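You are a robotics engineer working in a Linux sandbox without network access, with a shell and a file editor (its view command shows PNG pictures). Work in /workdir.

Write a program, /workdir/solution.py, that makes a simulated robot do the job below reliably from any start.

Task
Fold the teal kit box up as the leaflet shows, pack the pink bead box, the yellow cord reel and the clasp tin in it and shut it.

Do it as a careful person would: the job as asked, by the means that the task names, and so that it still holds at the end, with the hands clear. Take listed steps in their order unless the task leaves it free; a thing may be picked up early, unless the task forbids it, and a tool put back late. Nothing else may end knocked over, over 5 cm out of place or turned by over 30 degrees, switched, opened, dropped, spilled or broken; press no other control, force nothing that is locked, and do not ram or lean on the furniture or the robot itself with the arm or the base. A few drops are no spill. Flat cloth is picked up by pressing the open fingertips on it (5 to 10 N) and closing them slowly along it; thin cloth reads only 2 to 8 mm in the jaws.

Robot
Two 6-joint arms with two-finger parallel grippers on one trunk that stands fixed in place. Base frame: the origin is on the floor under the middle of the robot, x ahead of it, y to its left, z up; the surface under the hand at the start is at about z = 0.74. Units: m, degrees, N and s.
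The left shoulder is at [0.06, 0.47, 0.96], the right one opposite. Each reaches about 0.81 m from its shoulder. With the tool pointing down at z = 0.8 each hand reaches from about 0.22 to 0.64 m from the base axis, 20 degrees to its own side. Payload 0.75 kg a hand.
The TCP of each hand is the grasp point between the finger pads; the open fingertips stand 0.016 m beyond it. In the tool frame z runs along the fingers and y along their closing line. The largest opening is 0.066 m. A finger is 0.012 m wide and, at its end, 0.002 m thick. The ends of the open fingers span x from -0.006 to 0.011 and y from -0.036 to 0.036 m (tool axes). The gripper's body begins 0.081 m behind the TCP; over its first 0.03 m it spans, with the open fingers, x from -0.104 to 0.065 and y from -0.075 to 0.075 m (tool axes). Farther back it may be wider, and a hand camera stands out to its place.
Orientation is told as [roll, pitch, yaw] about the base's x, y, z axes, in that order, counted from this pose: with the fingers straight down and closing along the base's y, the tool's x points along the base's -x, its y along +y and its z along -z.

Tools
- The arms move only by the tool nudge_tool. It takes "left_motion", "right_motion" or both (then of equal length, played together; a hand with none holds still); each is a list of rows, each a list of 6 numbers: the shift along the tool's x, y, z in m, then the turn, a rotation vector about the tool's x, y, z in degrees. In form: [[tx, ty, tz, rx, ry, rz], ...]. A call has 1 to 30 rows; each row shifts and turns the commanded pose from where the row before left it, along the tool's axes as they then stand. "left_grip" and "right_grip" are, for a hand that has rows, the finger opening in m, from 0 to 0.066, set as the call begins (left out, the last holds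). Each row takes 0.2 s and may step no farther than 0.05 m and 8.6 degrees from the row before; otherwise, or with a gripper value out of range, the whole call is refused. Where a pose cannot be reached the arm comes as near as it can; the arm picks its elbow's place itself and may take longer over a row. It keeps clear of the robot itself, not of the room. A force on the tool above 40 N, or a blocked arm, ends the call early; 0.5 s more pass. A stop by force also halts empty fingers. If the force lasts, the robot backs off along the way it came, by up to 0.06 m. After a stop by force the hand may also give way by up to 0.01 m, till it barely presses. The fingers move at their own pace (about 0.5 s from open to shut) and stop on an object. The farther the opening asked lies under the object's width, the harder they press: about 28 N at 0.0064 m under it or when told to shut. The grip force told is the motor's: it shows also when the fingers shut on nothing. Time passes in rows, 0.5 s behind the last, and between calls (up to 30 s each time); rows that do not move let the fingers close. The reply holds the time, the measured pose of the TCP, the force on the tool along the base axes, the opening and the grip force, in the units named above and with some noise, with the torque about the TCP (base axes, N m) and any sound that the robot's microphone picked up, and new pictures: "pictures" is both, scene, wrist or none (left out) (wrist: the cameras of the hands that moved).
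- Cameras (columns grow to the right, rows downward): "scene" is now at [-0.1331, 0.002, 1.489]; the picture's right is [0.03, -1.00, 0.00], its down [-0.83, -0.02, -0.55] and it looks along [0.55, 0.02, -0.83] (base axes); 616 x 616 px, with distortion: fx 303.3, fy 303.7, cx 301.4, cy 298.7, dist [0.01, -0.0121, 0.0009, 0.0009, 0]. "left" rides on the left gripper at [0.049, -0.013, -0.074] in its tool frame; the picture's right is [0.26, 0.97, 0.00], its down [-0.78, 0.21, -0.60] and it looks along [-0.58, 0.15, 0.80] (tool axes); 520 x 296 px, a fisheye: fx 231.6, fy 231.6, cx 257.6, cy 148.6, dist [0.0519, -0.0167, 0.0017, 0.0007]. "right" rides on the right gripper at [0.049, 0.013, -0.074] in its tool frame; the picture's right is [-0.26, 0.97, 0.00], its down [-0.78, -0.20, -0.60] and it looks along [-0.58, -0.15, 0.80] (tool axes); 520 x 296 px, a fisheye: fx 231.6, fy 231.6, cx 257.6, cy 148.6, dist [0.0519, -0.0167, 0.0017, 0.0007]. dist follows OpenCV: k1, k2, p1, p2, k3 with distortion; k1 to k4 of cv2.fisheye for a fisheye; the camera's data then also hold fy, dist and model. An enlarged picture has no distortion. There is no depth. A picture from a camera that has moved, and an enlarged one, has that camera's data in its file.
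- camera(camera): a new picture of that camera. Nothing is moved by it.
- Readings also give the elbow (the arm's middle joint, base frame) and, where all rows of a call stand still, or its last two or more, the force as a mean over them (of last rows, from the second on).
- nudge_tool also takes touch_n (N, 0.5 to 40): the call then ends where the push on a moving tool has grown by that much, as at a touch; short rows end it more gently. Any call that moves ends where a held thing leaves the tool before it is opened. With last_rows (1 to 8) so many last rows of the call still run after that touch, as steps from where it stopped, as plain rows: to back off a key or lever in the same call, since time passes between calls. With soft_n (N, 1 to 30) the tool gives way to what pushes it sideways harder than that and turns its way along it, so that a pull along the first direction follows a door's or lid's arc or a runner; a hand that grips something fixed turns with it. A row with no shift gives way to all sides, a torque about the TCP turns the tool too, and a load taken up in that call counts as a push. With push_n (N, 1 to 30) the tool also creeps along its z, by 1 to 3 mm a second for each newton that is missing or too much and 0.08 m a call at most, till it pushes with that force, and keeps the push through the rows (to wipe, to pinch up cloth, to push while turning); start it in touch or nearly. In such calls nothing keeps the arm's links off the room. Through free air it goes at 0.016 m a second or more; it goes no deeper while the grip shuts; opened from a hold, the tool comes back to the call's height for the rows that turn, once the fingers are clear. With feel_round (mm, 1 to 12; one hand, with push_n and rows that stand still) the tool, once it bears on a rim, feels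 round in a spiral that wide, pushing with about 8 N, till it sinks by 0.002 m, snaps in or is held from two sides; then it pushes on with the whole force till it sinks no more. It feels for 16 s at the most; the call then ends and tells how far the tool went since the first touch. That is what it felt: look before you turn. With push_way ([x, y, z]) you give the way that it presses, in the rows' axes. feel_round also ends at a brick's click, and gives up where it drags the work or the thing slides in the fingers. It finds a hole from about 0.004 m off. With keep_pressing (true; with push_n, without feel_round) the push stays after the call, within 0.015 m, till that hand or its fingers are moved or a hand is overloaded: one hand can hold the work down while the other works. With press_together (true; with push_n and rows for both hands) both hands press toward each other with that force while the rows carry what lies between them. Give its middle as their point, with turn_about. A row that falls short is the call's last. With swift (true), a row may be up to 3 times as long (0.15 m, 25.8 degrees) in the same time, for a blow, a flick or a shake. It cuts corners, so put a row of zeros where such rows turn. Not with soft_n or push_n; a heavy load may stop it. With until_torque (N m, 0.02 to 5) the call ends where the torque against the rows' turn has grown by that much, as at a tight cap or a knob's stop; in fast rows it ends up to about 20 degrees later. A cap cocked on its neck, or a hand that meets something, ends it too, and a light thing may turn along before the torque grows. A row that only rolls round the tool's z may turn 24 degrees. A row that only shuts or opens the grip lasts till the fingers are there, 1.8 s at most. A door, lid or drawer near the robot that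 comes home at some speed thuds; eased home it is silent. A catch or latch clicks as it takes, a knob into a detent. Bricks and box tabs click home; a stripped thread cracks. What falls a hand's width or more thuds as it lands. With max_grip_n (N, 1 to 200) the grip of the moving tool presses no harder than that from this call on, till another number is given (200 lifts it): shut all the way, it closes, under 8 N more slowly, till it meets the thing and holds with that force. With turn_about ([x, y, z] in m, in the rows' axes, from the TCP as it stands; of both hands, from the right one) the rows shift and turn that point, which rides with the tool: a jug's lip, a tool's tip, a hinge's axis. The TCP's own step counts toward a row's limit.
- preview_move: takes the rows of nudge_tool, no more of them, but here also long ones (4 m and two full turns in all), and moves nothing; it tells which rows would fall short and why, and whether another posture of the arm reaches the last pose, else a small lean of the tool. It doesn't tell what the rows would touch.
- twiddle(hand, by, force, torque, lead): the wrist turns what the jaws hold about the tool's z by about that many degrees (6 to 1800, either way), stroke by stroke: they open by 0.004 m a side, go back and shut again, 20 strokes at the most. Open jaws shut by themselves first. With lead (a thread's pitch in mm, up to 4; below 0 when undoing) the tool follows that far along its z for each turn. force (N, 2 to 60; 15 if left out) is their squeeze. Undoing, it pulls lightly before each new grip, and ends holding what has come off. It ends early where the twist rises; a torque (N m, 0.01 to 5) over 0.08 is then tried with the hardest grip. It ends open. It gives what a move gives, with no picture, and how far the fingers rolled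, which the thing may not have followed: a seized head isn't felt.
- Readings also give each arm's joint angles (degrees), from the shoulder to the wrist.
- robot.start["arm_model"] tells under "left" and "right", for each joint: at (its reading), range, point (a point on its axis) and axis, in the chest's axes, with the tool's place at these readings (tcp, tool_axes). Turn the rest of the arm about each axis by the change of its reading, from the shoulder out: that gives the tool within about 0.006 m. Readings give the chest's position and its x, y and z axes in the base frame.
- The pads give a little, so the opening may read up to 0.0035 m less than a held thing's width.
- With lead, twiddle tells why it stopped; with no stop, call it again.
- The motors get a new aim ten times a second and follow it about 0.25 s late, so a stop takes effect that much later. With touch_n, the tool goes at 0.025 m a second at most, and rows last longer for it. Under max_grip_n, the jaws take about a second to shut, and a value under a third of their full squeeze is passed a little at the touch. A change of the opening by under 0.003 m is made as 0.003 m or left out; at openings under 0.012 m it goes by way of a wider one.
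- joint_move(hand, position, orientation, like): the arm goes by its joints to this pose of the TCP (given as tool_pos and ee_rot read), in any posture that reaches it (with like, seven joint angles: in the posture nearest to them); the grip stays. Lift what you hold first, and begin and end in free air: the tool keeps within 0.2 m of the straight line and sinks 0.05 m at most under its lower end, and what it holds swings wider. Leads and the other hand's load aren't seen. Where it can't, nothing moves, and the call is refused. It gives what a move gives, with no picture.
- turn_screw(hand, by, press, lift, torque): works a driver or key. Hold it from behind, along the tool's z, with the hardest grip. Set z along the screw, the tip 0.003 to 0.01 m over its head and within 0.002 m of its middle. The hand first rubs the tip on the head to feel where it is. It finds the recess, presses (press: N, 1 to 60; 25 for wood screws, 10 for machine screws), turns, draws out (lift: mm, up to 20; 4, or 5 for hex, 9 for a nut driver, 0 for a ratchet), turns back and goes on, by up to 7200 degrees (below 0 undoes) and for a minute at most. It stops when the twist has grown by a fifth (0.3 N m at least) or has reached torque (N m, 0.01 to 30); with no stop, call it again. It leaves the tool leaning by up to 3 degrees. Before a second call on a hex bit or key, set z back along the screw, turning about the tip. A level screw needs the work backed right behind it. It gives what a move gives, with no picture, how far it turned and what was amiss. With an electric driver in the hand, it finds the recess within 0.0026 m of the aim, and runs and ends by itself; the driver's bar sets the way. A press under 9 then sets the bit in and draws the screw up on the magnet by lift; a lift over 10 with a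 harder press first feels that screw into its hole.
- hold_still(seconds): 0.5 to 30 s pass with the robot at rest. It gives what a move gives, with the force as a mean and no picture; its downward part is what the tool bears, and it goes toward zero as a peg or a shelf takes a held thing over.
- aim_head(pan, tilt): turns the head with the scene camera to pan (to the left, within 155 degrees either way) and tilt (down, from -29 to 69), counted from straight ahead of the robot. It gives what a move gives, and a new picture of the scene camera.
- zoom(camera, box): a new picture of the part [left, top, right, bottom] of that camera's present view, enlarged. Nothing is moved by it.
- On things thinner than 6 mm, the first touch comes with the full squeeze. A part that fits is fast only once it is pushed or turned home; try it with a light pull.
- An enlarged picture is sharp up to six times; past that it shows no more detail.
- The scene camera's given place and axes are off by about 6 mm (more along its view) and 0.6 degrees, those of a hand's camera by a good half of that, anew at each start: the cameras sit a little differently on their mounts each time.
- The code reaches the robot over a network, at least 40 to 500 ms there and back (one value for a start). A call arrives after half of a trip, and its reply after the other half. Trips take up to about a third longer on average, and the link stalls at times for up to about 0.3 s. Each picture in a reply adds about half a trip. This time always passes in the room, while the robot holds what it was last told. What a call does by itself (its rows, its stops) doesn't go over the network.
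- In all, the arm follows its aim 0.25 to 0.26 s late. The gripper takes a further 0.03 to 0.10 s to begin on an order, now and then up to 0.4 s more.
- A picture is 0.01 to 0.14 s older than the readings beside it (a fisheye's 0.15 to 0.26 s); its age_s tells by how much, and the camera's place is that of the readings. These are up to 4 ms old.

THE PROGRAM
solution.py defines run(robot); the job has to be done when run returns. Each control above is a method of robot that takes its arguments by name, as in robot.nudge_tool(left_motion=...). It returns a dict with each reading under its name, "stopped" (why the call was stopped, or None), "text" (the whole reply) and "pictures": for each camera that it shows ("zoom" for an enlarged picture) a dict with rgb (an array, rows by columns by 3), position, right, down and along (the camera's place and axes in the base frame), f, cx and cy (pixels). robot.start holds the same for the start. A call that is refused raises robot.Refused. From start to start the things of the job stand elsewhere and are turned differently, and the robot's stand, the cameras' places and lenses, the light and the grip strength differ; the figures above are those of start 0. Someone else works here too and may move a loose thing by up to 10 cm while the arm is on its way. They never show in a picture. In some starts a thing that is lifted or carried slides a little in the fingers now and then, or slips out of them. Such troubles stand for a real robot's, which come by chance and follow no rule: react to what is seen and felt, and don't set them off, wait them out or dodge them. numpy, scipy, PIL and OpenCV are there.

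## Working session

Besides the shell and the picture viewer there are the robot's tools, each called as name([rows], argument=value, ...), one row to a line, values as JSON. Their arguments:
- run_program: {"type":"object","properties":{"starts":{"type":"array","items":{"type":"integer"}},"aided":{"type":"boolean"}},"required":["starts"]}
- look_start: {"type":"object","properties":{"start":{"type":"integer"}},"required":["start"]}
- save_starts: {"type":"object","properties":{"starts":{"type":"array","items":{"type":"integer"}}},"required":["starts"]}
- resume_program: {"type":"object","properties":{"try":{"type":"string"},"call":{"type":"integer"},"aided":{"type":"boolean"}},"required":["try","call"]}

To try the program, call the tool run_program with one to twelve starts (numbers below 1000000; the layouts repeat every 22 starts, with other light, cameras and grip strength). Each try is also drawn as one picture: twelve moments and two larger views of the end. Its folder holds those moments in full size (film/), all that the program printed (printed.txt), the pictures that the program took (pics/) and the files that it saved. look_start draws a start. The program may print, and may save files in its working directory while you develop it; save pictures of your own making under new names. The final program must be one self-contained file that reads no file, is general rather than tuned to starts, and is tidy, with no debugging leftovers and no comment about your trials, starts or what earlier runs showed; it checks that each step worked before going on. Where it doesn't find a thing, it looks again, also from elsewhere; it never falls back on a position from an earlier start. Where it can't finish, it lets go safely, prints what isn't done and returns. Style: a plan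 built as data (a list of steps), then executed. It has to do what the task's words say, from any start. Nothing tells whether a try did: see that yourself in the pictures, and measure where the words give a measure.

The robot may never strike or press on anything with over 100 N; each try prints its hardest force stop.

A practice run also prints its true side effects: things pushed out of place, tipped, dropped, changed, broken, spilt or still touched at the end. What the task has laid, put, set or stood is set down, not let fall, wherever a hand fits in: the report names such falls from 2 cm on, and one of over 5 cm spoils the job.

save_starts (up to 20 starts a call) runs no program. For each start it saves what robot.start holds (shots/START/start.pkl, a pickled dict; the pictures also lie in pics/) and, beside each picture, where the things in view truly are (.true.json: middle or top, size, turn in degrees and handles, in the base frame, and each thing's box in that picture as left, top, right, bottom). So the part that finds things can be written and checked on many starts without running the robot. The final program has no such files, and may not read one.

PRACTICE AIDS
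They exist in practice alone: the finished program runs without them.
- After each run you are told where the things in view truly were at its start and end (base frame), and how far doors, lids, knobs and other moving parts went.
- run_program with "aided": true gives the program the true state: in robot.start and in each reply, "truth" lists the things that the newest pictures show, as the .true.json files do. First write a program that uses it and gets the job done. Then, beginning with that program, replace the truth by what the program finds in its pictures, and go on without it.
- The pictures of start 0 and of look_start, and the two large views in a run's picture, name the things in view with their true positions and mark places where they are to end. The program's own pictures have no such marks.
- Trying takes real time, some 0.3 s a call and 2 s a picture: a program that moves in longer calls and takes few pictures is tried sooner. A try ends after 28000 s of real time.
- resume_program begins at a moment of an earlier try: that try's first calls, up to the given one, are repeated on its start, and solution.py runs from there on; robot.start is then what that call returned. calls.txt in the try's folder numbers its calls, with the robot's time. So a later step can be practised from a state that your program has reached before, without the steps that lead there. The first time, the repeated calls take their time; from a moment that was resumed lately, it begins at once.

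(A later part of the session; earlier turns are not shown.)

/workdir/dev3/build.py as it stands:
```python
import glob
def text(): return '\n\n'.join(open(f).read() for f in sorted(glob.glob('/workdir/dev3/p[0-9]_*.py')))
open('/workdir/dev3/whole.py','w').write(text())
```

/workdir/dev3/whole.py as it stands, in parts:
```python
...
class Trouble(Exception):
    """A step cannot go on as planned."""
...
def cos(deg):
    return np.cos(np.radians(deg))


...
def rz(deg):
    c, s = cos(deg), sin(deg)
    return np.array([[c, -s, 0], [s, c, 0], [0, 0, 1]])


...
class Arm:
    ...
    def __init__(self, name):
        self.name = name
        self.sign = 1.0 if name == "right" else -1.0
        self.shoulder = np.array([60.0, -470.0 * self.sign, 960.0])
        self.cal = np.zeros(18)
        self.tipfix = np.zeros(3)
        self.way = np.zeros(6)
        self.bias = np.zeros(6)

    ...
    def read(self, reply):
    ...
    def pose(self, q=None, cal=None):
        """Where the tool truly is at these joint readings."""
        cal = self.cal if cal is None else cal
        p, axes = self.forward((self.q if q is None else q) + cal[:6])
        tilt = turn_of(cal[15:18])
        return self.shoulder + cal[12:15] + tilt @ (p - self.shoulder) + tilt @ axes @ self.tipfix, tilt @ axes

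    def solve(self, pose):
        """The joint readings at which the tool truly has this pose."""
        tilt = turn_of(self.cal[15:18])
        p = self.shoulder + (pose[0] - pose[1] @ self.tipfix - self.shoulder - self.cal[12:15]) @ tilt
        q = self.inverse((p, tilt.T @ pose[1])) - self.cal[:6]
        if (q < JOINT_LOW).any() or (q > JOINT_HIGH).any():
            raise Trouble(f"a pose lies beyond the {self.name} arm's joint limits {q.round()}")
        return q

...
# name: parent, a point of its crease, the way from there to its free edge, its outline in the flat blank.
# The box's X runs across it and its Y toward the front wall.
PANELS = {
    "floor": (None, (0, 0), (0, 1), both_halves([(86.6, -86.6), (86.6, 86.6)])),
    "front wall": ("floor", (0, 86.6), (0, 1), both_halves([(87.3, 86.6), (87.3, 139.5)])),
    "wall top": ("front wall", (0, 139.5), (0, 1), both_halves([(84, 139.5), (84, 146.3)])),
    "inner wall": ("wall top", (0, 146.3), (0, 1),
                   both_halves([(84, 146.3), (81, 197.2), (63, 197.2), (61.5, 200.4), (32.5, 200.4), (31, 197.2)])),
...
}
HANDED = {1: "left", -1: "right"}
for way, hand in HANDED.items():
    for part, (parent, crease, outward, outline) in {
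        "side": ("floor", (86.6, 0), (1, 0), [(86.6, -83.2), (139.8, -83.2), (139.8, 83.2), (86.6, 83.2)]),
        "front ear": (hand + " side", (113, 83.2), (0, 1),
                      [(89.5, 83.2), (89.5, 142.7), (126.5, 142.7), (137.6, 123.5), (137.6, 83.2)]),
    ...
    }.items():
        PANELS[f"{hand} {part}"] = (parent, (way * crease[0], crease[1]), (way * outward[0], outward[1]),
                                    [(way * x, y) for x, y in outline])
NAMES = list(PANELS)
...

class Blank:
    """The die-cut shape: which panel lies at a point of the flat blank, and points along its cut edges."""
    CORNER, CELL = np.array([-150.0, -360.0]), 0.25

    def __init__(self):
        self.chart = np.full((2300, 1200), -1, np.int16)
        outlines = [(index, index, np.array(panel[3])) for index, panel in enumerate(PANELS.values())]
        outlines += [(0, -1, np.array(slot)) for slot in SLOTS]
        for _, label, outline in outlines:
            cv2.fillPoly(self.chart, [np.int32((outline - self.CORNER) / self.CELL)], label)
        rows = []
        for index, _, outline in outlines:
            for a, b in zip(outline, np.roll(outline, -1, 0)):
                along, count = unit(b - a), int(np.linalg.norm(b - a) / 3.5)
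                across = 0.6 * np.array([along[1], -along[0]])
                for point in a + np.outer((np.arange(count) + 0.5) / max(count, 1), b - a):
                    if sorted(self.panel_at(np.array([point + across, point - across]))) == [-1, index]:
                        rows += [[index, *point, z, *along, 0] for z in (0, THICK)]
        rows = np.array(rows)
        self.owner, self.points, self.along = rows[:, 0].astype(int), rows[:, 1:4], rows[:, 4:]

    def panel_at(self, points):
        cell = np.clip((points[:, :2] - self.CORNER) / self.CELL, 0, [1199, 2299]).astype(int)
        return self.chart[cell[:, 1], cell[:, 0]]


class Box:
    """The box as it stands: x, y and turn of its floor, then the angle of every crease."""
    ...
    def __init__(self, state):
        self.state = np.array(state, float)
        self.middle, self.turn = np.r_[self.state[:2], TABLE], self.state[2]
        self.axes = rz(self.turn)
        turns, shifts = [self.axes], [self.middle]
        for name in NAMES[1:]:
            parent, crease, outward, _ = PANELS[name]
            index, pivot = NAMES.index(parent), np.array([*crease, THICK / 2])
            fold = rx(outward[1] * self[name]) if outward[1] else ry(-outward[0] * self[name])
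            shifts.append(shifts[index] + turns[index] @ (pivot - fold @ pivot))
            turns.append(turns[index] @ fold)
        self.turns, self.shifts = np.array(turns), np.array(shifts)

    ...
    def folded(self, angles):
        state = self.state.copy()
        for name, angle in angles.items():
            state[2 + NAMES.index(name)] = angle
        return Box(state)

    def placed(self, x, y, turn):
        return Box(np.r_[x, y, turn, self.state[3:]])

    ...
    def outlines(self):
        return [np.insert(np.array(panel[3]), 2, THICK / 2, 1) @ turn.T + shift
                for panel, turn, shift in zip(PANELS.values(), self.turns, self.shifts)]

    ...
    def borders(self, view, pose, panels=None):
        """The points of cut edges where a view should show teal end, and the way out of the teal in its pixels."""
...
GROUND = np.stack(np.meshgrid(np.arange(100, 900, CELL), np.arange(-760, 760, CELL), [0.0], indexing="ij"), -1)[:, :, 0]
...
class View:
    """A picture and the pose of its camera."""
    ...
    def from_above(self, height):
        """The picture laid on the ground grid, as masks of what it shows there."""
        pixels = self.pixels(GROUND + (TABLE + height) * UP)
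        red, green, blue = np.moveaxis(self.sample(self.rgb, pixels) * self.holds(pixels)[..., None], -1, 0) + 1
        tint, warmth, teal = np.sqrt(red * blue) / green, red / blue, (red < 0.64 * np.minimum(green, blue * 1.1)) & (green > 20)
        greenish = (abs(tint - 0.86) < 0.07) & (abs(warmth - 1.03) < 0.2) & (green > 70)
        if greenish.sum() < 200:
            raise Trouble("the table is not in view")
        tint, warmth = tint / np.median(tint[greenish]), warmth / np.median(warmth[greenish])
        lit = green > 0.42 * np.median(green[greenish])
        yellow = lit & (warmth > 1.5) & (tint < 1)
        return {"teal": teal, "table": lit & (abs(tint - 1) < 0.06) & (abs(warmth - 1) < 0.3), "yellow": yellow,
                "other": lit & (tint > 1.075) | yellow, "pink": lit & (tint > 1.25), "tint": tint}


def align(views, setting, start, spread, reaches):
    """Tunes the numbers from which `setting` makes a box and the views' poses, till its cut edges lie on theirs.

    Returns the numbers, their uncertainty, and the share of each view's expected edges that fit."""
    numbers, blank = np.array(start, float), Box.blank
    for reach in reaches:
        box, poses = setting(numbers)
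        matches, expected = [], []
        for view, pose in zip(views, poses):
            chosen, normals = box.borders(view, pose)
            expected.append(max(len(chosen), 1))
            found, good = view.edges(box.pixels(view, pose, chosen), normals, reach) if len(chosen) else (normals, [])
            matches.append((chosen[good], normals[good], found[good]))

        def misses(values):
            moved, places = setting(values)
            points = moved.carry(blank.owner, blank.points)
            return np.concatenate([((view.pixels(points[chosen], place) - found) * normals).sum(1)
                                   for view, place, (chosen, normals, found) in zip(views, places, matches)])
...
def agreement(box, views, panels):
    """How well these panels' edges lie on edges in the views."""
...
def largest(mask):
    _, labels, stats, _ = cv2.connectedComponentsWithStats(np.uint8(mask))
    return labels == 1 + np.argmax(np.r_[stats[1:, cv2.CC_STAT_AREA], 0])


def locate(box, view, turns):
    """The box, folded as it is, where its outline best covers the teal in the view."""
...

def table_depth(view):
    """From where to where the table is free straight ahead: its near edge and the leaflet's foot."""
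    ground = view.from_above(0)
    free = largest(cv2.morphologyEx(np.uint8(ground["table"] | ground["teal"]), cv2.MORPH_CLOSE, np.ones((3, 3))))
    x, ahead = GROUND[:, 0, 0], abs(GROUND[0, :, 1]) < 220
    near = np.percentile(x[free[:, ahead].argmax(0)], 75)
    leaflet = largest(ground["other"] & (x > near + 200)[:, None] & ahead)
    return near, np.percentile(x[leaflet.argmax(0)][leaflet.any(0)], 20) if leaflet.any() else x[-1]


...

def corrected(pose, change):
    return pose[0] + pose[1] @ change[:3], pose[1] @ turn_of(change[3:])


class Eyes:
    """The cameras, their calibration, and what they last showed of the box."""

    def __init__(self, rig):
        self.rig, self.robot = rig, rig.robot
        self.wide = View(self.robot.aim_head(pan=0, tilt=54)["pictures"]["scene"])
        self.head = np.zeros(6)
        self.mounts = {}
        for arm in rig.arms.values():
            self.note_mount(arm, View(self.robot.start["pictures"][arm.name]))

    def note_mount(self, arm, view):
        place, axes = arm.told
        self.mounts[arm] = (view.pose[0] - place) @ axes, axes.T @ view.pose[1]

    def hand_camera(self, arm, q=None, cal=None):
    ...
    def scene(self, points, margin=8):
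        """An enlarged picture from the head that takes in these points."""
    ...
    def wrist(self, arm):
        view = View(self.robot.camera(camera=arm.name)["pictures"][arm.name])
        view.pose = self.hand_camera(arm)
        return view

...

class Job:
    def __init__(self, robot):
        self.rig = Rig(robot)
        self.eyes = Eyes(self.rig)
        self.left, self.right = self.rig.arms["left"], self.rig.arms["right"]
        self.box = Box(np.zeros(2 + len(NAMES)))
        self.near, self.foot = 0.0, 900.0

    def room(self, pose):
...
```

View /workdir/tmp/a.png

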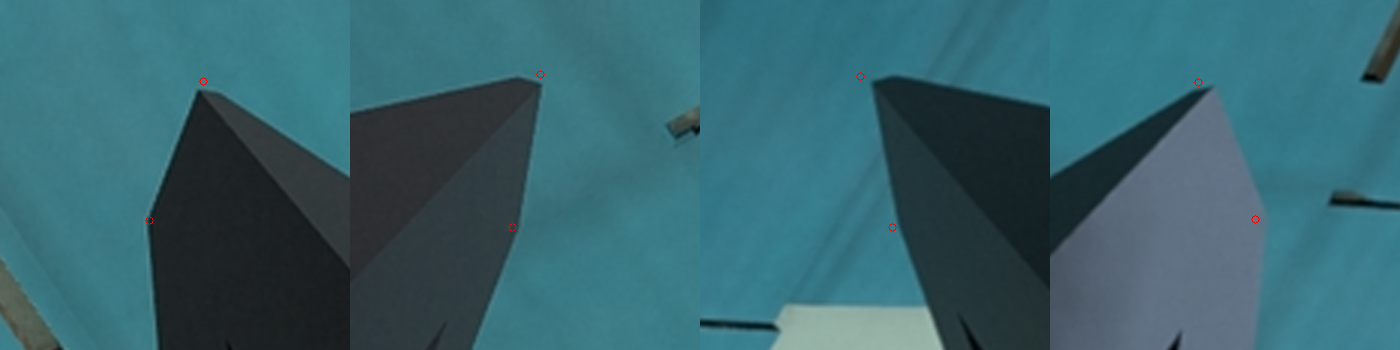

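```bash
cd /workdir
dev/l 047 | cut -c1-150 | sed -n 1,22p; dev/l 049 | cut -c1-130
python3 - <<'E'
p='/workdir/dev3/p1_core.py'; s=open(p).read()
s=s.replace("        self.tipfix = np.zeros(3)\n","").replace(" + tilt @ axes @ self.tipfix","").replace(" - pose[1] @ self.tipfix","")
open(p,'w').write(s)
p='/workdir/dev3/p2_card.py'; s=open(p).read()
s=s.replace('HANDED = {1: "left", -1: "right"}','HANDED = {1: "far", -1: "near"}').replace("# The box's X runs across it and its Y toward the front wall.","# The box's X runs across it, away from the robot, and its Y toward the front wall.")
s=s.replace("        self.axes = rz(self.turn)\n","        self.axes = rz(self.turn) * [np.copysign(1, cos(self.turn)), 1, 1]\n")
s=s.replace("HANDED","ENDS").replace("for way, hand in","for way, end in").replace('hand + " side"','end + " side"').replace('{hand} {part}','{end} {part}')
open(p,'w').write(s)
p='/workdir/dev3/p3_sight.py'; s=open(p).read()
s=s[:s.index('def table_depth')]+'''def table_bounds(view):
    """The table's near edge straight ahead, the leaflet's foot beyond it, and the foot's two ends."""
    ground = view.from_above(0)
    free = largest(cv2.morphologyEx(np.uint8(ground["table"] | ground["teal"]), cv2.MORPH_CLOSE, np.ones((3, 3))))
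    x, y = GROUND[:, 0, 0], GROUND[0, :, 1]
    near = np.percentile(x[free[:, abs(y) < 220].argmax(0)], 75)
    leaflet = largest(ground["other"] & ((x > near + 200) & (x < near + 440))[:, None] & (abs(y) < 420))
    if not leaflet.any():
        return near, x[-1], (0, 0)
    foot = np.percentile(x[leaflet.argmax(0)][leaflet.any(0)], 20)
    return near, foot, y[leaflet[x < foot + 30].any(0)][[0, -1]]
'''
s=s.replace(', "tint": tint}','}')
open(p,'w').write(s)
p='/workdir/dev3/p4_job.py'; s=open(p).read()
eyes=s[s.index('def corrected'):s.index('class Job')]
eyes=eyes.replace('''        self.mounts = {}
        for arm in rig.arms.values():
            self.note_mount(arm, View(self.robot.start["pictures"][arm.name]))

    def note_mount(self, arm, view):
        place, axes = arm.told
        self.mounts[arm] = (view.pose[0] - place) @ axes, axes.T @ view.pose[1]
''','''        self.lenses = {arm: View(self.robot.start["pictures"][arm.name]) for arm in rig.arms.values()}
        self.mounts = {arm: ((lens.pose[0] - arm.told[0]) @ arm.told[1], arm.told[1].T @ lens.pose[1])
                       for arm, lens in self.lenses.items()}
''').replace('"""The cameras, their calibration, and what they last showed of the box."""','"""The cameras and their calibration."""')
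eyes+='''    def find_box(self, box, view, turns):
        """Searches a view of the whole table for the box, then measures its place in a closer one."""
        rough = locate(box, view, turns)
        view = self.scene(np.vstack(rough.outlines()))
        numbers = align([view], lambda place: (rough.placed(*place), [view.pose]), rough.state[:3],
                        np.array([20, 20, 5.0]), (20, 10, 5, 3))[0]
        return rough.placed(*numbers), view

    def track(self, box, moved, arm=None):
        """Measures the box anew. `moved` gives, for the panels that were worked on, the range their angle may be in."""
        views = [self.scene(np.vstack(box.outlines()), 12)] + ([self.wrist(arm)] if arm else [])
        poses = [view.pose for view in views]
        still = [index for index, name in enumerate(NAMES) if not any(index in carried(panel) for panel in moved)]
        place = align(views, lambda place: (box.placed(*place), poses), box.state[:3], np.array([15, 15, 3.0]),
                      (24, 12, 5), still)[0]
        box = box.placed(*place)
        for panel, (low, high) in moved.items():
            own = [index for index in carried(panel) if not any(index in carried(other) for other in moved
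                                                                if NAMES.index(other) > NAMES.index(panel))]
            box = max((box.folded({panel: angle}) for angle in np.arange(low, high + 1, 3.0)),
                      key=lambda trial: agreement(trial, views, own))
        count = len(box.state)

        def setting(numbers):
            return Box(numbers[:count]), poses[:1] + [corrected(pose, numbers[count:]) for pose in poses[1:]]

        spread = np.r_[5, 5, 2, [4.0 if name in moved else 1.0 for name in NAMES[1:]], 0.6, 0.6, 0.6, 0.15, 0.15, 0.15]
        numbers, _, fits = align(views, setting, np.r_[box.state, np.zeros(6)], spread, (5, 3, 2))
        if fits.max() < 0.2:
            raise Trouble("the box is not where it was")
        return Box(numbers[:count])
'''
open('/workdir/dev3/p4_eyes.py','w').write(eyes)
import os; os.remove(p)
p='/workdir/dev3/p3_sight.py'; s=open(p).read()
s=s.replace("def align(views, setting, start, spread, reaches):","def align(views, setting, start, spread, reaches, panels=None):").replace("chosen, normals = box.borders(view, pose)\n","chosen, normals = box.borders(view, pose, panels)\n")
open(p,'w').write(s)
p='/workdir/dev3/p2_card.py'; s=open(p).read()
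s=s.replace('''

class Blank:''','''

def carried(panel):
    """The numbers of a panel and of all that turn with it."""
    return [NAMES.index(panel)] + [index for name in NAMES if PANELS[name][0] == panel for index in carried(name)]


class Blank:''')
open(p,'w').write(s)
E
```

```text
resumed /workdir/runs/046_start8/st.pkl
box #2 [383.9  91. ] 0.7 6 lbe=87.7 lfe=88 ls=80.8 rbe=87.4 rfe=86.4 rs=81.9
box #4 [381.2  87.3] 0.7 6 iw=12.5 lfe=87.9 ls=80.8 rfe=86.4 rs=81.9 wt=4.7
grip 2.0 [ 1.9 -0.1  6.8] iw=12.5 lfe=87.9 ls=80.8 rfe=86.4 rs=89
brace #9 [-90.9 -42.3  36.5] [-5.3 -2.5 11.8] [ 61.8  40.7  85.8  19.8  34.4 132.5] iw=12.5 lfe=87.8 ls=80.8 rfe=86.4 rs=91.9
box #10 [375.7  86.5] 0.7 6 iw=12.5 lfe=87.8 ls=80.8 rfe=86.4 rs=91.9
--- front1 -1
down     #14 f1=[119.1   4. ] f2=[119.1   4. ] v=-0.0 a=-38.0 w=0.0 F=[1.4 1.7 2.1] iw=12.5 lfe=87.8 ls=80.7 rfe=86.4 rs=91.9 wt=4.7
89       #15 f1=[-36.6  82.4] f2=[-36.6  82.4] v=-1.1 a=-37.7 w=0.0 F=[6.3 2.  2. ] fw=90.6 iw=33.1 lfe=92.6 ls=80.7 rfe=92.3 rs=91.1 wt=21.6
back     #16 f1=[76.8 69.2] f2=[76.8 69.2] v=-1.1 a=-38.0 w=0.0 F=[ 0.3 -0.8  1.4] fw=45.9 iw=15.2 lfe=88.1 ls=80.7 rfe=88.6 rs=91.9 wt=8.1
box #17 [378.6  85.3] -0.2 6 fw=45.9 iw=15.2 lfe=88.1 ls=80.7 rfe=88.6 rs=91.9 wt=8.1
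--- front2 -1
91       #19 f1=[-7.3 68.4] f2=[15.9 50.3] v=-2.7 a=-38.0 w=29.4 F=[6.3 1.4 2.2] fw=90.6 iw=19.8 lfe=91.7 ls=80.7 rfe=92.3 rs=91.6 wt=14.3
wt45     #20 f1=[-12.4  64.3] f2=[11.3 45.7] v=-3.6 a=-38.1 w=30.2 F=[ 6.7 -0.9  9.5] fw=91 iw=29.1 lfe=94.3 ls=80.7 rfe=104.3 rs=91.3 wt=26
wt70     #21 f1=[-16.6  58.9] f2=[ 7.9 39.9] v=-3.5 a=-37.8 w=31.0 F=[ 6.5  2.3 14.1] fw=91.3 iw=34.2 lfe=97.4 ls=81 rfe=110.8 rs=91.2 wt=44.8
wt88     #22 f1=[-18.1  55.1] f2=[ 6.6 35.7] v=-4.0 a=-38.0 w=31.4 F=[ 3.6  3.8 16.7] fw=91.1 iw=34.2 lfe=98.4 ls=84.2 rfe=106.6 rs=91.3 wt=59
psi140   #23 f1=[-22.2  52.2] f2=[ 0.3 41.3] v=-5.5 a=-25.9 w=25.0 F=[11.1  6.3 17.6] fw=90.9 iw=38.7 lfe=97.9 ls=85.6 rfe=103.2 rs=91.3 wt=62.8
    > stopped in row 5 (left hand): the held thing left the tool; the commanded pose is now the measured one
psi153   #25 f1=[-21.8  39.1] f2=[ 0.8 33.9] v=-5.8 a=-12.8 w=23.2 F=[ 0.9 -4.5  5.7] fw=90.5 iw=63.2 lfe=93.2 ls=87.9 rfe=92.8 rs=91.3 wt=74.6
    > stopped in row 3 (left hand): the held thing left the tool; the commanded pose is now the measured one
psi167   #27 f1=[-14.5  34.9] f2=[ 0.2 34. ] v=-6.5 a=-3.7 w=14.8 F=[7.7 1.2 4.2] fw=90.1 iw=75.2 lfe=90.8 ls=89.1 rfe=90.7 rs=91 wt=87.1
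psi180   #28 f1=[-13.7  34.6] f2=[ 0.8 34.3] v=-6.2 a=-1.4 w=14.5 F=[3.3 2.5 2.5] fw=89.3 iw=71.1 lfe=89.7 ls=89.2 rfe=89.6 rs=90.9 wt=90.7
resumed /workdir/runs/048_start8/st.pkl
box #2 [380.2  84. ] -0.7 5 fw=91.1 iw=34.2 lbe=87.5 lfe=98.4 ls=84.5 rbe=87.3 rfe=106.2 rs=91.3 wt=59.9
--- front3 -1
psi128   #3 f1=[-28.8  50.8] f2=[ 5.8 36.2] v=-4.7 a=-22.9 w=37.6 F=[ 5.6  4.2 11.8] fw=91 iw=42.6 lfe=98.8 ls=85.6 rfe=104.6 rs=9
psi136   #4 f1=[-32.2  35.6] f2=[ 2.6 31.7] v=-2.9 a=-6.3 w=35.0 F=[4.2 1.7 4.9] fw=90.5 iw=40.2 lfe=93.5 ls=88.8 rfe=92.7 rs=91.4
psi142   #5 f1=[-34.4  25. ] f2=[ 4.5 31.7] v=-2.0 a=9.7 w=39.5 F=[2.7 2.1 2.8] fw=90.5 iw=37.7 lfe=92.7 ls=90.3 rfe=90 rs=91.4 wt
    > stopped in row 4 (left hand): the held thing left the tool; the commanded pose is now the measured one
w30      #7 f1=[-25.8  16.4] f2=[ 4.1 21.6] v=-3.1 a=9.8 w=30.4 F=[-1.3 -2.3  5.7] fw=90.5 iw=55.3 lfe=90.8 ls=90.3 rfe=90.7 rs=91
w23      #8 f1=[-21.4  16.9] f2=[ 3.6 21.2] v=-3.0 a=9.8 w=25.4 F=[-3.5 -3.2  1.1] fw=90.5 iw=63.1 lfe=91.4 ls=90.2 rfe=91.2 rs=91
w17      #9 f1=[-16.9  19.1] f2=[ 3.2 22.3] v=-3.0 a=9.2 w=20.4 F=[-2.5 -1.9  1.1] fw=90.5 iw=83.6 lfe=92.3 ls=90.1 rfe=92.5 rs=90
w11      #10 f1=[-13.8  20.1] f2=[ 3.4 22.9] v=-3.4 a=9.2 w=17.4 F=[-2.7 -2.7  1.9] fw=90.5 iw=94.3 lfe=92 ls=90.1 rfe=92.1 rs=90.
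shut     #11 f1=[-8.3 21. ] f2=[ 2.6 22.8] v=-4.7 a=9.3 w=11.0 F=[ 0.8 -0.9  1.6] fw=90.5 iw=110.1 lfe=90.6 ls=90.1 rfe=90.6 rs=90
unlean   #12 f1=[-7.4 19.7] f2=[ 1.2 19.2] v=-3.5 a=-3.1 w=8.6 F=[-2.5 -3.6  2.5] fw=90 iw=110.7 lfe=89.6 ls=89.9 rfe=89.6 rs=90.6
    > heard: click, click
push     #13 f1=[-5.5  8.6] f2=[3.9 8.2] v=0.3 a=-2.6 w=9.4 F=[-5.7 -4.5 13.1] fw=89.6 iw=97.3 lfe=89.6 ls=89.7 rfe=89.6 rs=90.5 w
open     #14 f1=[-12.6  11. ] f2=[ 8.5 11.2] v=1.5 a=0.6 w=21.1 F=[ 1.8  1.7 -0.3] fw=89.5 iw=96.4 lfe=89.6 ls=89.7 rfe=89.6 rs=90
up       #15 f1=[-35.1  98.5] f2=[30.8 98.9] v=-0.7 a=0.4 w=65.9 F=[-0.8  0.9 -1.5] fw=89.5 iw=96.4 lfe=89.6 ls=89.7 rfe=89.6 rs=9
box #18 [381.4  85.5] 0.3 6 fw=89.5 iw=96.4 ls=89.7 rfe=89.6 rs=90.5 wt=82.8
```

```bash
cd /workdir; ls; ls dev3 dev2 dev; wc -l dev3/*.py dev2/*.py; cat dev3/p1_core.py
```

```text
dev
dev2
dev3
pics
runs
shots
solution.py
start0
tmp
dev:
__pycache__
arm.py
fold.py
l
lib.py
m.py
vis.py

dev2:
__pycache__
core.py
dbg.py
prim.py

dev3:
__pycache__
build.py
p1_core.py
p2_card.py
p3_sight.py
p4_eyes.py
whole.py
    3 dev3/build.py
  256 dev3/p1_core.py
  149 dev3/p2_card.py
  171 dev3/p3_sight.py
   88 dev3/p4_eyes.py
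  691 dev3/whole.py
  252 dev2/core.py
   55 dev2/dbg.py
  202 dev2/prim.py
 1867 total
import itertools

import cv2
import numpy as np
from scipy import ndimage
from scipy.signal import fftconvolve
from scipy.spatial.transform import Rotation

TABLE = 740.0
UP = np.array([0.0, 0.0, 1.0])
DOWN_POSE = np.diag([-1.0, 1.0, -1.0])
FLANGE = np.array([[0.0, 0.0, 1.0], [0.0, 1.0, 0.0], [-1.0, 0.0, 0.0]])
UPPER_ARM, FOREARM, HAND = np.array([60.0, 0.0, 300.0]), 300.0, 200.0
JOINT_LOW = np.array([-170.0, -100.0, 6.0, -170.0, 8.0, -170.0])
JOINT_HIGH = np.array([170.0, 68.0, 175.0, 170.0, 123.0, 170.0])
STIFFNESS = np.array([2.6, 4.3, 4.2, 0.57, 1.4, 0.3])
SAG = np.array([0.0, 3.3, 1.5, 4.0, 2.7, 0.0])
SLACK = np.array([0.0, 0.2, 0.05, 0.0, 0.0, 0.0])
FRICTION = np.array([0.17, 0.22, 0.2, 0.12, 0.2, 0.12])
FRICTION_GAIN = np.array([0.0, 0.53, 0.4, 0.0, 0.0, 0.0])
TIP_X, TIP_Z, OPEN = 4.0, 16.0, 66.0


class Trouble(Exception):
    """A step cannot go on as planned."""


def sin(deg):
    return np.sin(np.radians(deg))


def cos(deg):
    return np.cos(np.radians(deg))


def atan(y, x):
    return np.degrees(np.arctan2(y, x))


def unit(v):
    v = np.asarray(v, float)
    return v / np.linalg.norm(v)


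def rx(deg):
    c, s = cos(deg), sin(deg)
    return np.array([[1, 0, 0], [0, c, -s], [0, s, c]])


def ry(deg):
    c, s = cos(deg), sin(deg)
    return np.array([[c, 0, s], [0, 1, 0], [-s, 0, c]])


def rz(deg):
    c, s = cos(deg), sin(deg)
    return np.array([[c, -s, 0], [s, c, 0], [0, 0, 1]])


def turn_of(vector):
    return Rotation.from_rotvec(vector, degrees=True).as_matrix()


def vector_of(matrix):
    return Rotation.from_matrix(matrix).as_rotvec(degrees=True)


def tool_axes(along, closing):
    z = unit(along)
    y = unit(closing - z * (closing @ z))
    return np.column_stack([np.cross(y, z), y, z])


def tip_pose(point, axes, side=0.0):
    """The tool's pose that puts a fingertip, `side` mm along the closing line, at `point`."""
    return point - axes @ [TIP_X, side, TIP_Z], axes


def between(a, b, shift, turn):
    """Poses from a (left out) to b in steps of at most `shift` mm and `turn` degrees."""
    swing = vector_of(a[1].T @ b[1])
    n = int(max(np.linalg.norm(b[0] - a[0]) / shift, np.linalg.norm(swing) / turn)) + 1
    return [(a[0] + (b[0] - a[0]) * k / n, a[1] @ turn_of(swing * k / n)) for k in range(1, n + 1)]


class Arm:
    """Kinematics of one arm, its calibration, and how its soft joints trail their command."""

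    def __init__(self, name):
        self.name = name
        self.sign = 1.0 if name == "right" else -1.0
        self.shoulder = np.array([60.0, -470.0 * self.sign, 960.0])
        self.cal = np.zeros(18)
        self.way = np.zeros(6)
        self.bias = np.zeros(6)

    def chain(self, q):
        upper = rz(self.sign * q[0]) @ ry(q[1])
        fore = upper @ ry(q[2] - 90)
        rolled = fore @ rx(self.sign * q[3])
        hand = rolled @ ry(q[4]) @ rx(self.sign * q[5])
        elbow = self.shoulder + upper @ UPPER_ARM
        wrist = elbow + fore[:, 0] * FOREARM
        axes = [self.sign * UP, upper[:, 1], upper[:, 1], self.sign * fore[:, 0], rolled[:, 1], self.sign * hand[:, 0]]
        points = [self.shoulder, self.shoulder, elbow, wrist, wrist, wrist]
        return (wrist + hand[:, 0] * HAND, hand @ FLANGE), np.array(axes), np.array(points)

    def forward(self, q):
        return self.chain(q)[0]

    def inverse(self, pose):
        d = pose[0] - HAND * pose[1][:, 2] - self.shoulder
        span, upper = np.linalg.norm(d), np.linalg.norm(UPPER_ARM)
        if span >= upper + FOREARM:
            raise Trouble(f"a pose is out of the {self.name} arm's reach")
        heading, slope = atan(d[1], d[0]), atan(d[2], np.hypot(d[0], d[1]))
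        rise = slope + np.degrees(np.arccos((upper**2 + span**2 - FOREARM**2) / (2 * upper * span)))
        fall = np.degrees(np.arccos((FOREARM**2 + span**2 - upper**2) / (2 * FOREARM * span))) - slope
        lean = atan(UPPER_ARM[2], UPPER_ARM[0]) - rise
        m = (rz(heading) @ ry(fall)).T @ pose[1] @ FLANGE.T
        bend = np.degrees(np.arccos(np.clip(m[0, 0], -1, 1)))
        return np.array([self.sign * heading, lean, fall - lean + 90, self.sign * atan(m[1, 0], -m[2, 0]),
                         bend, self.sign * atan(m[0, 1], m[0, 2])])

    def read(self, reply):
        self.told = (1000 * np.array(reply[self.name + "_tool_pos"]),
                     Rotation.from_euler("xyz", reply[self.name + "_ee_rot"], degrees=True).as_matrix() @ DOWN_POSE)
        self.q = np.delete(reply[self.name + "_joint angles"], 2)
        self.force = np.array(reply[self.name + "_wrist_force"])
        self.opening = 1000 * reply[self.name + "_opening"]
        try:
            finer = self.inverse(self.told)
        except Trouble:
            return
        if abs(finer - self.q).max() < 2:
            self.q = finer

    def pose(self, q=None, cal=None):
        """Where the tool truly is at these joint readings."""
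        cal = self.cal if cal is None else cal
        p, axes = self.forward((self.q if q is None else q) + cal[:6])
        tilt = turn_of(cal[15:18])
        return self.shoulder + cal[12:15] + tilt @ (p - self.shoulder), tilt @ axes

    def solve(self, pose):
        """The joint readings at which the tool truly has this pose."""
        tilt = turn_of(self.cal[15:18])
        p = self.shoulder + (pose[0] - self.shoulder - self.cal[12:15]) @ tilt
        q = self.inverse((p, tilt.T @ pose[1])) - self.cal[:6]
        if (q < JOINT_LOW).any() or (q > JOINT_HIGH).any():
            raise Trouble(f"a pose lies beyond the {self.name} arm's joint limits {q.round()}")
        return q

    def tip(self, side=0.0):
        p, axes = self.pose()
        return p + axes @ [TIP_X, side, TIP_Z]

    def torques(self, q, force, offset=(0.0, 0.0, 0.0)):
        """Joint torques (N m) with which a point of the tool exerts a force."""
        (p, tool), axes, points = self.chain(q)
        return np.cross(axes, p + tool @ offset - points) @ force / 1000

    def aim(self, q, force=None):
        """The command that brings the joints to q, the fingertips pressing with `force`."""
        step = q - self.goal
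        moved = abs(step) > 0.05
        self.way = np.where(moved, np.sign(step), self.way)
        self.goal = np.where(moved, q, self.goal)
        load = SAG * self.torques(q, UP, (0.0, 0.0, -0.7 * HAND))
        if force is not None:
            load += self.torques(q, force, (TIP_X, 0, TIP_Z)) / STIFFNESS
        return q + SLACK + load + self.way * (FRICTION + FRICTION_GAIN * abs(load)) + self.bias


class Rig:
    """Both arms, moved through true poses (mm, base frame)."""

    def __init__(self, robot):
        self.robot = robot
        self.arms = {name: Arm(name) for name in ("left", "right")}
        self.take(robot.start)
        for arm in self.arms.values():
            self.forget(arm)

    def take(self, reply):
        self.reply = reply
        for arm in self.arms.values():
            arm.read(reply)
        return reply

    @staticmethod
    def forget(arm):
        arm.goal, arm.way, arm.bias = arm.q.copy(), np.zeros(6), np.zeros(6)
        arm.command = arm.forward(arm.aim(arm.q, -arm.force[2] * UP))

    def travel(self, arm, pose):
        """A free move by the joints, after which the commanded pose is known exactly."""
        arm.goal, arm.bias = arm.q.copy(), np.zeros(6)
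        q = arm.aim(arm.solve(pose))
        p, axes = arm.forward(q)
        angles = Rotation.from_matrix(axes @ DOWN_POSE).as_euler("xyz", degrees=True)
        self.take(self.robot.joint_move(hand=arm.name, position=(p / 1000).tolist(), orientation=angles.tolist(),
                                        like=np.insert(q, 2, 0.0).tolist()))
        arm.command = p, axes
        if self.reply["stopped"]:
            self.forget(arm)
            raise Trouble(self.reply["stopped"])

    def send(self, arm, commands, grip=None, **options):
        """Plays commanded joint angles as rows; returns why it was stopped, if it was."""
        poses = [arm.command]
        for q in commands:
            poses += between(poses[-1], arm.forward(q), 48, 8.4)
        rows = [np.r_[a[1].T @ (b[0] - a[0]) / 1000, vector_of(a[1].T @ b[1])].tolist() for a, b in zip(poses, poses[1:])]
        if grip is not None:
            options[arm.name + "_grip"] = float(np.clip(grip, 0, OPEN)) / 1000
        for first in range(0, len(rows), 30):
            self.take(self.robot.nudge_tool(**{arm.name + "_motion": rows[first:first + 30]}, **options))
            if self.reply["stopped"]:
                self.forget(arm)
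                return self.reply["stopped"]
            if "out of reach" in self.reply["text"]:
                self.forget(arm)
                return "the arm fell short of a pose"
        arm.command = poses[-1]

    def move(self, arm, poses, step=20.0, turn=7.0, force=None, rest=1, **options):
        """Leads the tool through true poses, in rows of `step` mm and `turn` degrees."""
        path = [arm.pose(arm.goal)]
        for pose in poses:
            path += between(path[-1], pose, step, turn)
        joints = [arm.solve(pose) for pose in path[1:]]
        for _ in range(3):
            commands = [arm.aim(q, force) for q in joints]
            stop = self.send(arm, commands + commands[-1:] * rest, **options)
            if not stop:
                return
            if "left the tool" not in stop:
                break
            joints = joints[int(np.argmin([np.linalg.norm(q - arm.q) for q in joints])):]
            if force is None and arm.opening > 50:
                self.travel(arm, arm.pose(joints[0]))
        raise Trouble(stop)

    def settle(self, arm, pose, **options):
        """Goes to a pose in free air and trims away what the joints' friction leaves."""
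        self.move(arm, [pose], **options)
        target = arm.solve(pose)
        for _ in range(2):
            now = arm.pose()
            if np.linalg.norm((now[0] - pose[0]) * [1, 1, 0.6]) < 1.2 and np.linalg.norm(vector_of(now[1].T @ pose[1])) < 0.6:
                break
            error = target - arm.q
            arm.bias += error * np.where(error * arm.way > 0, 0.9, 0.3)
            arm.goal = arm.q.copy()
            self.send(arm, [arm.aim(target)] * 2)
```

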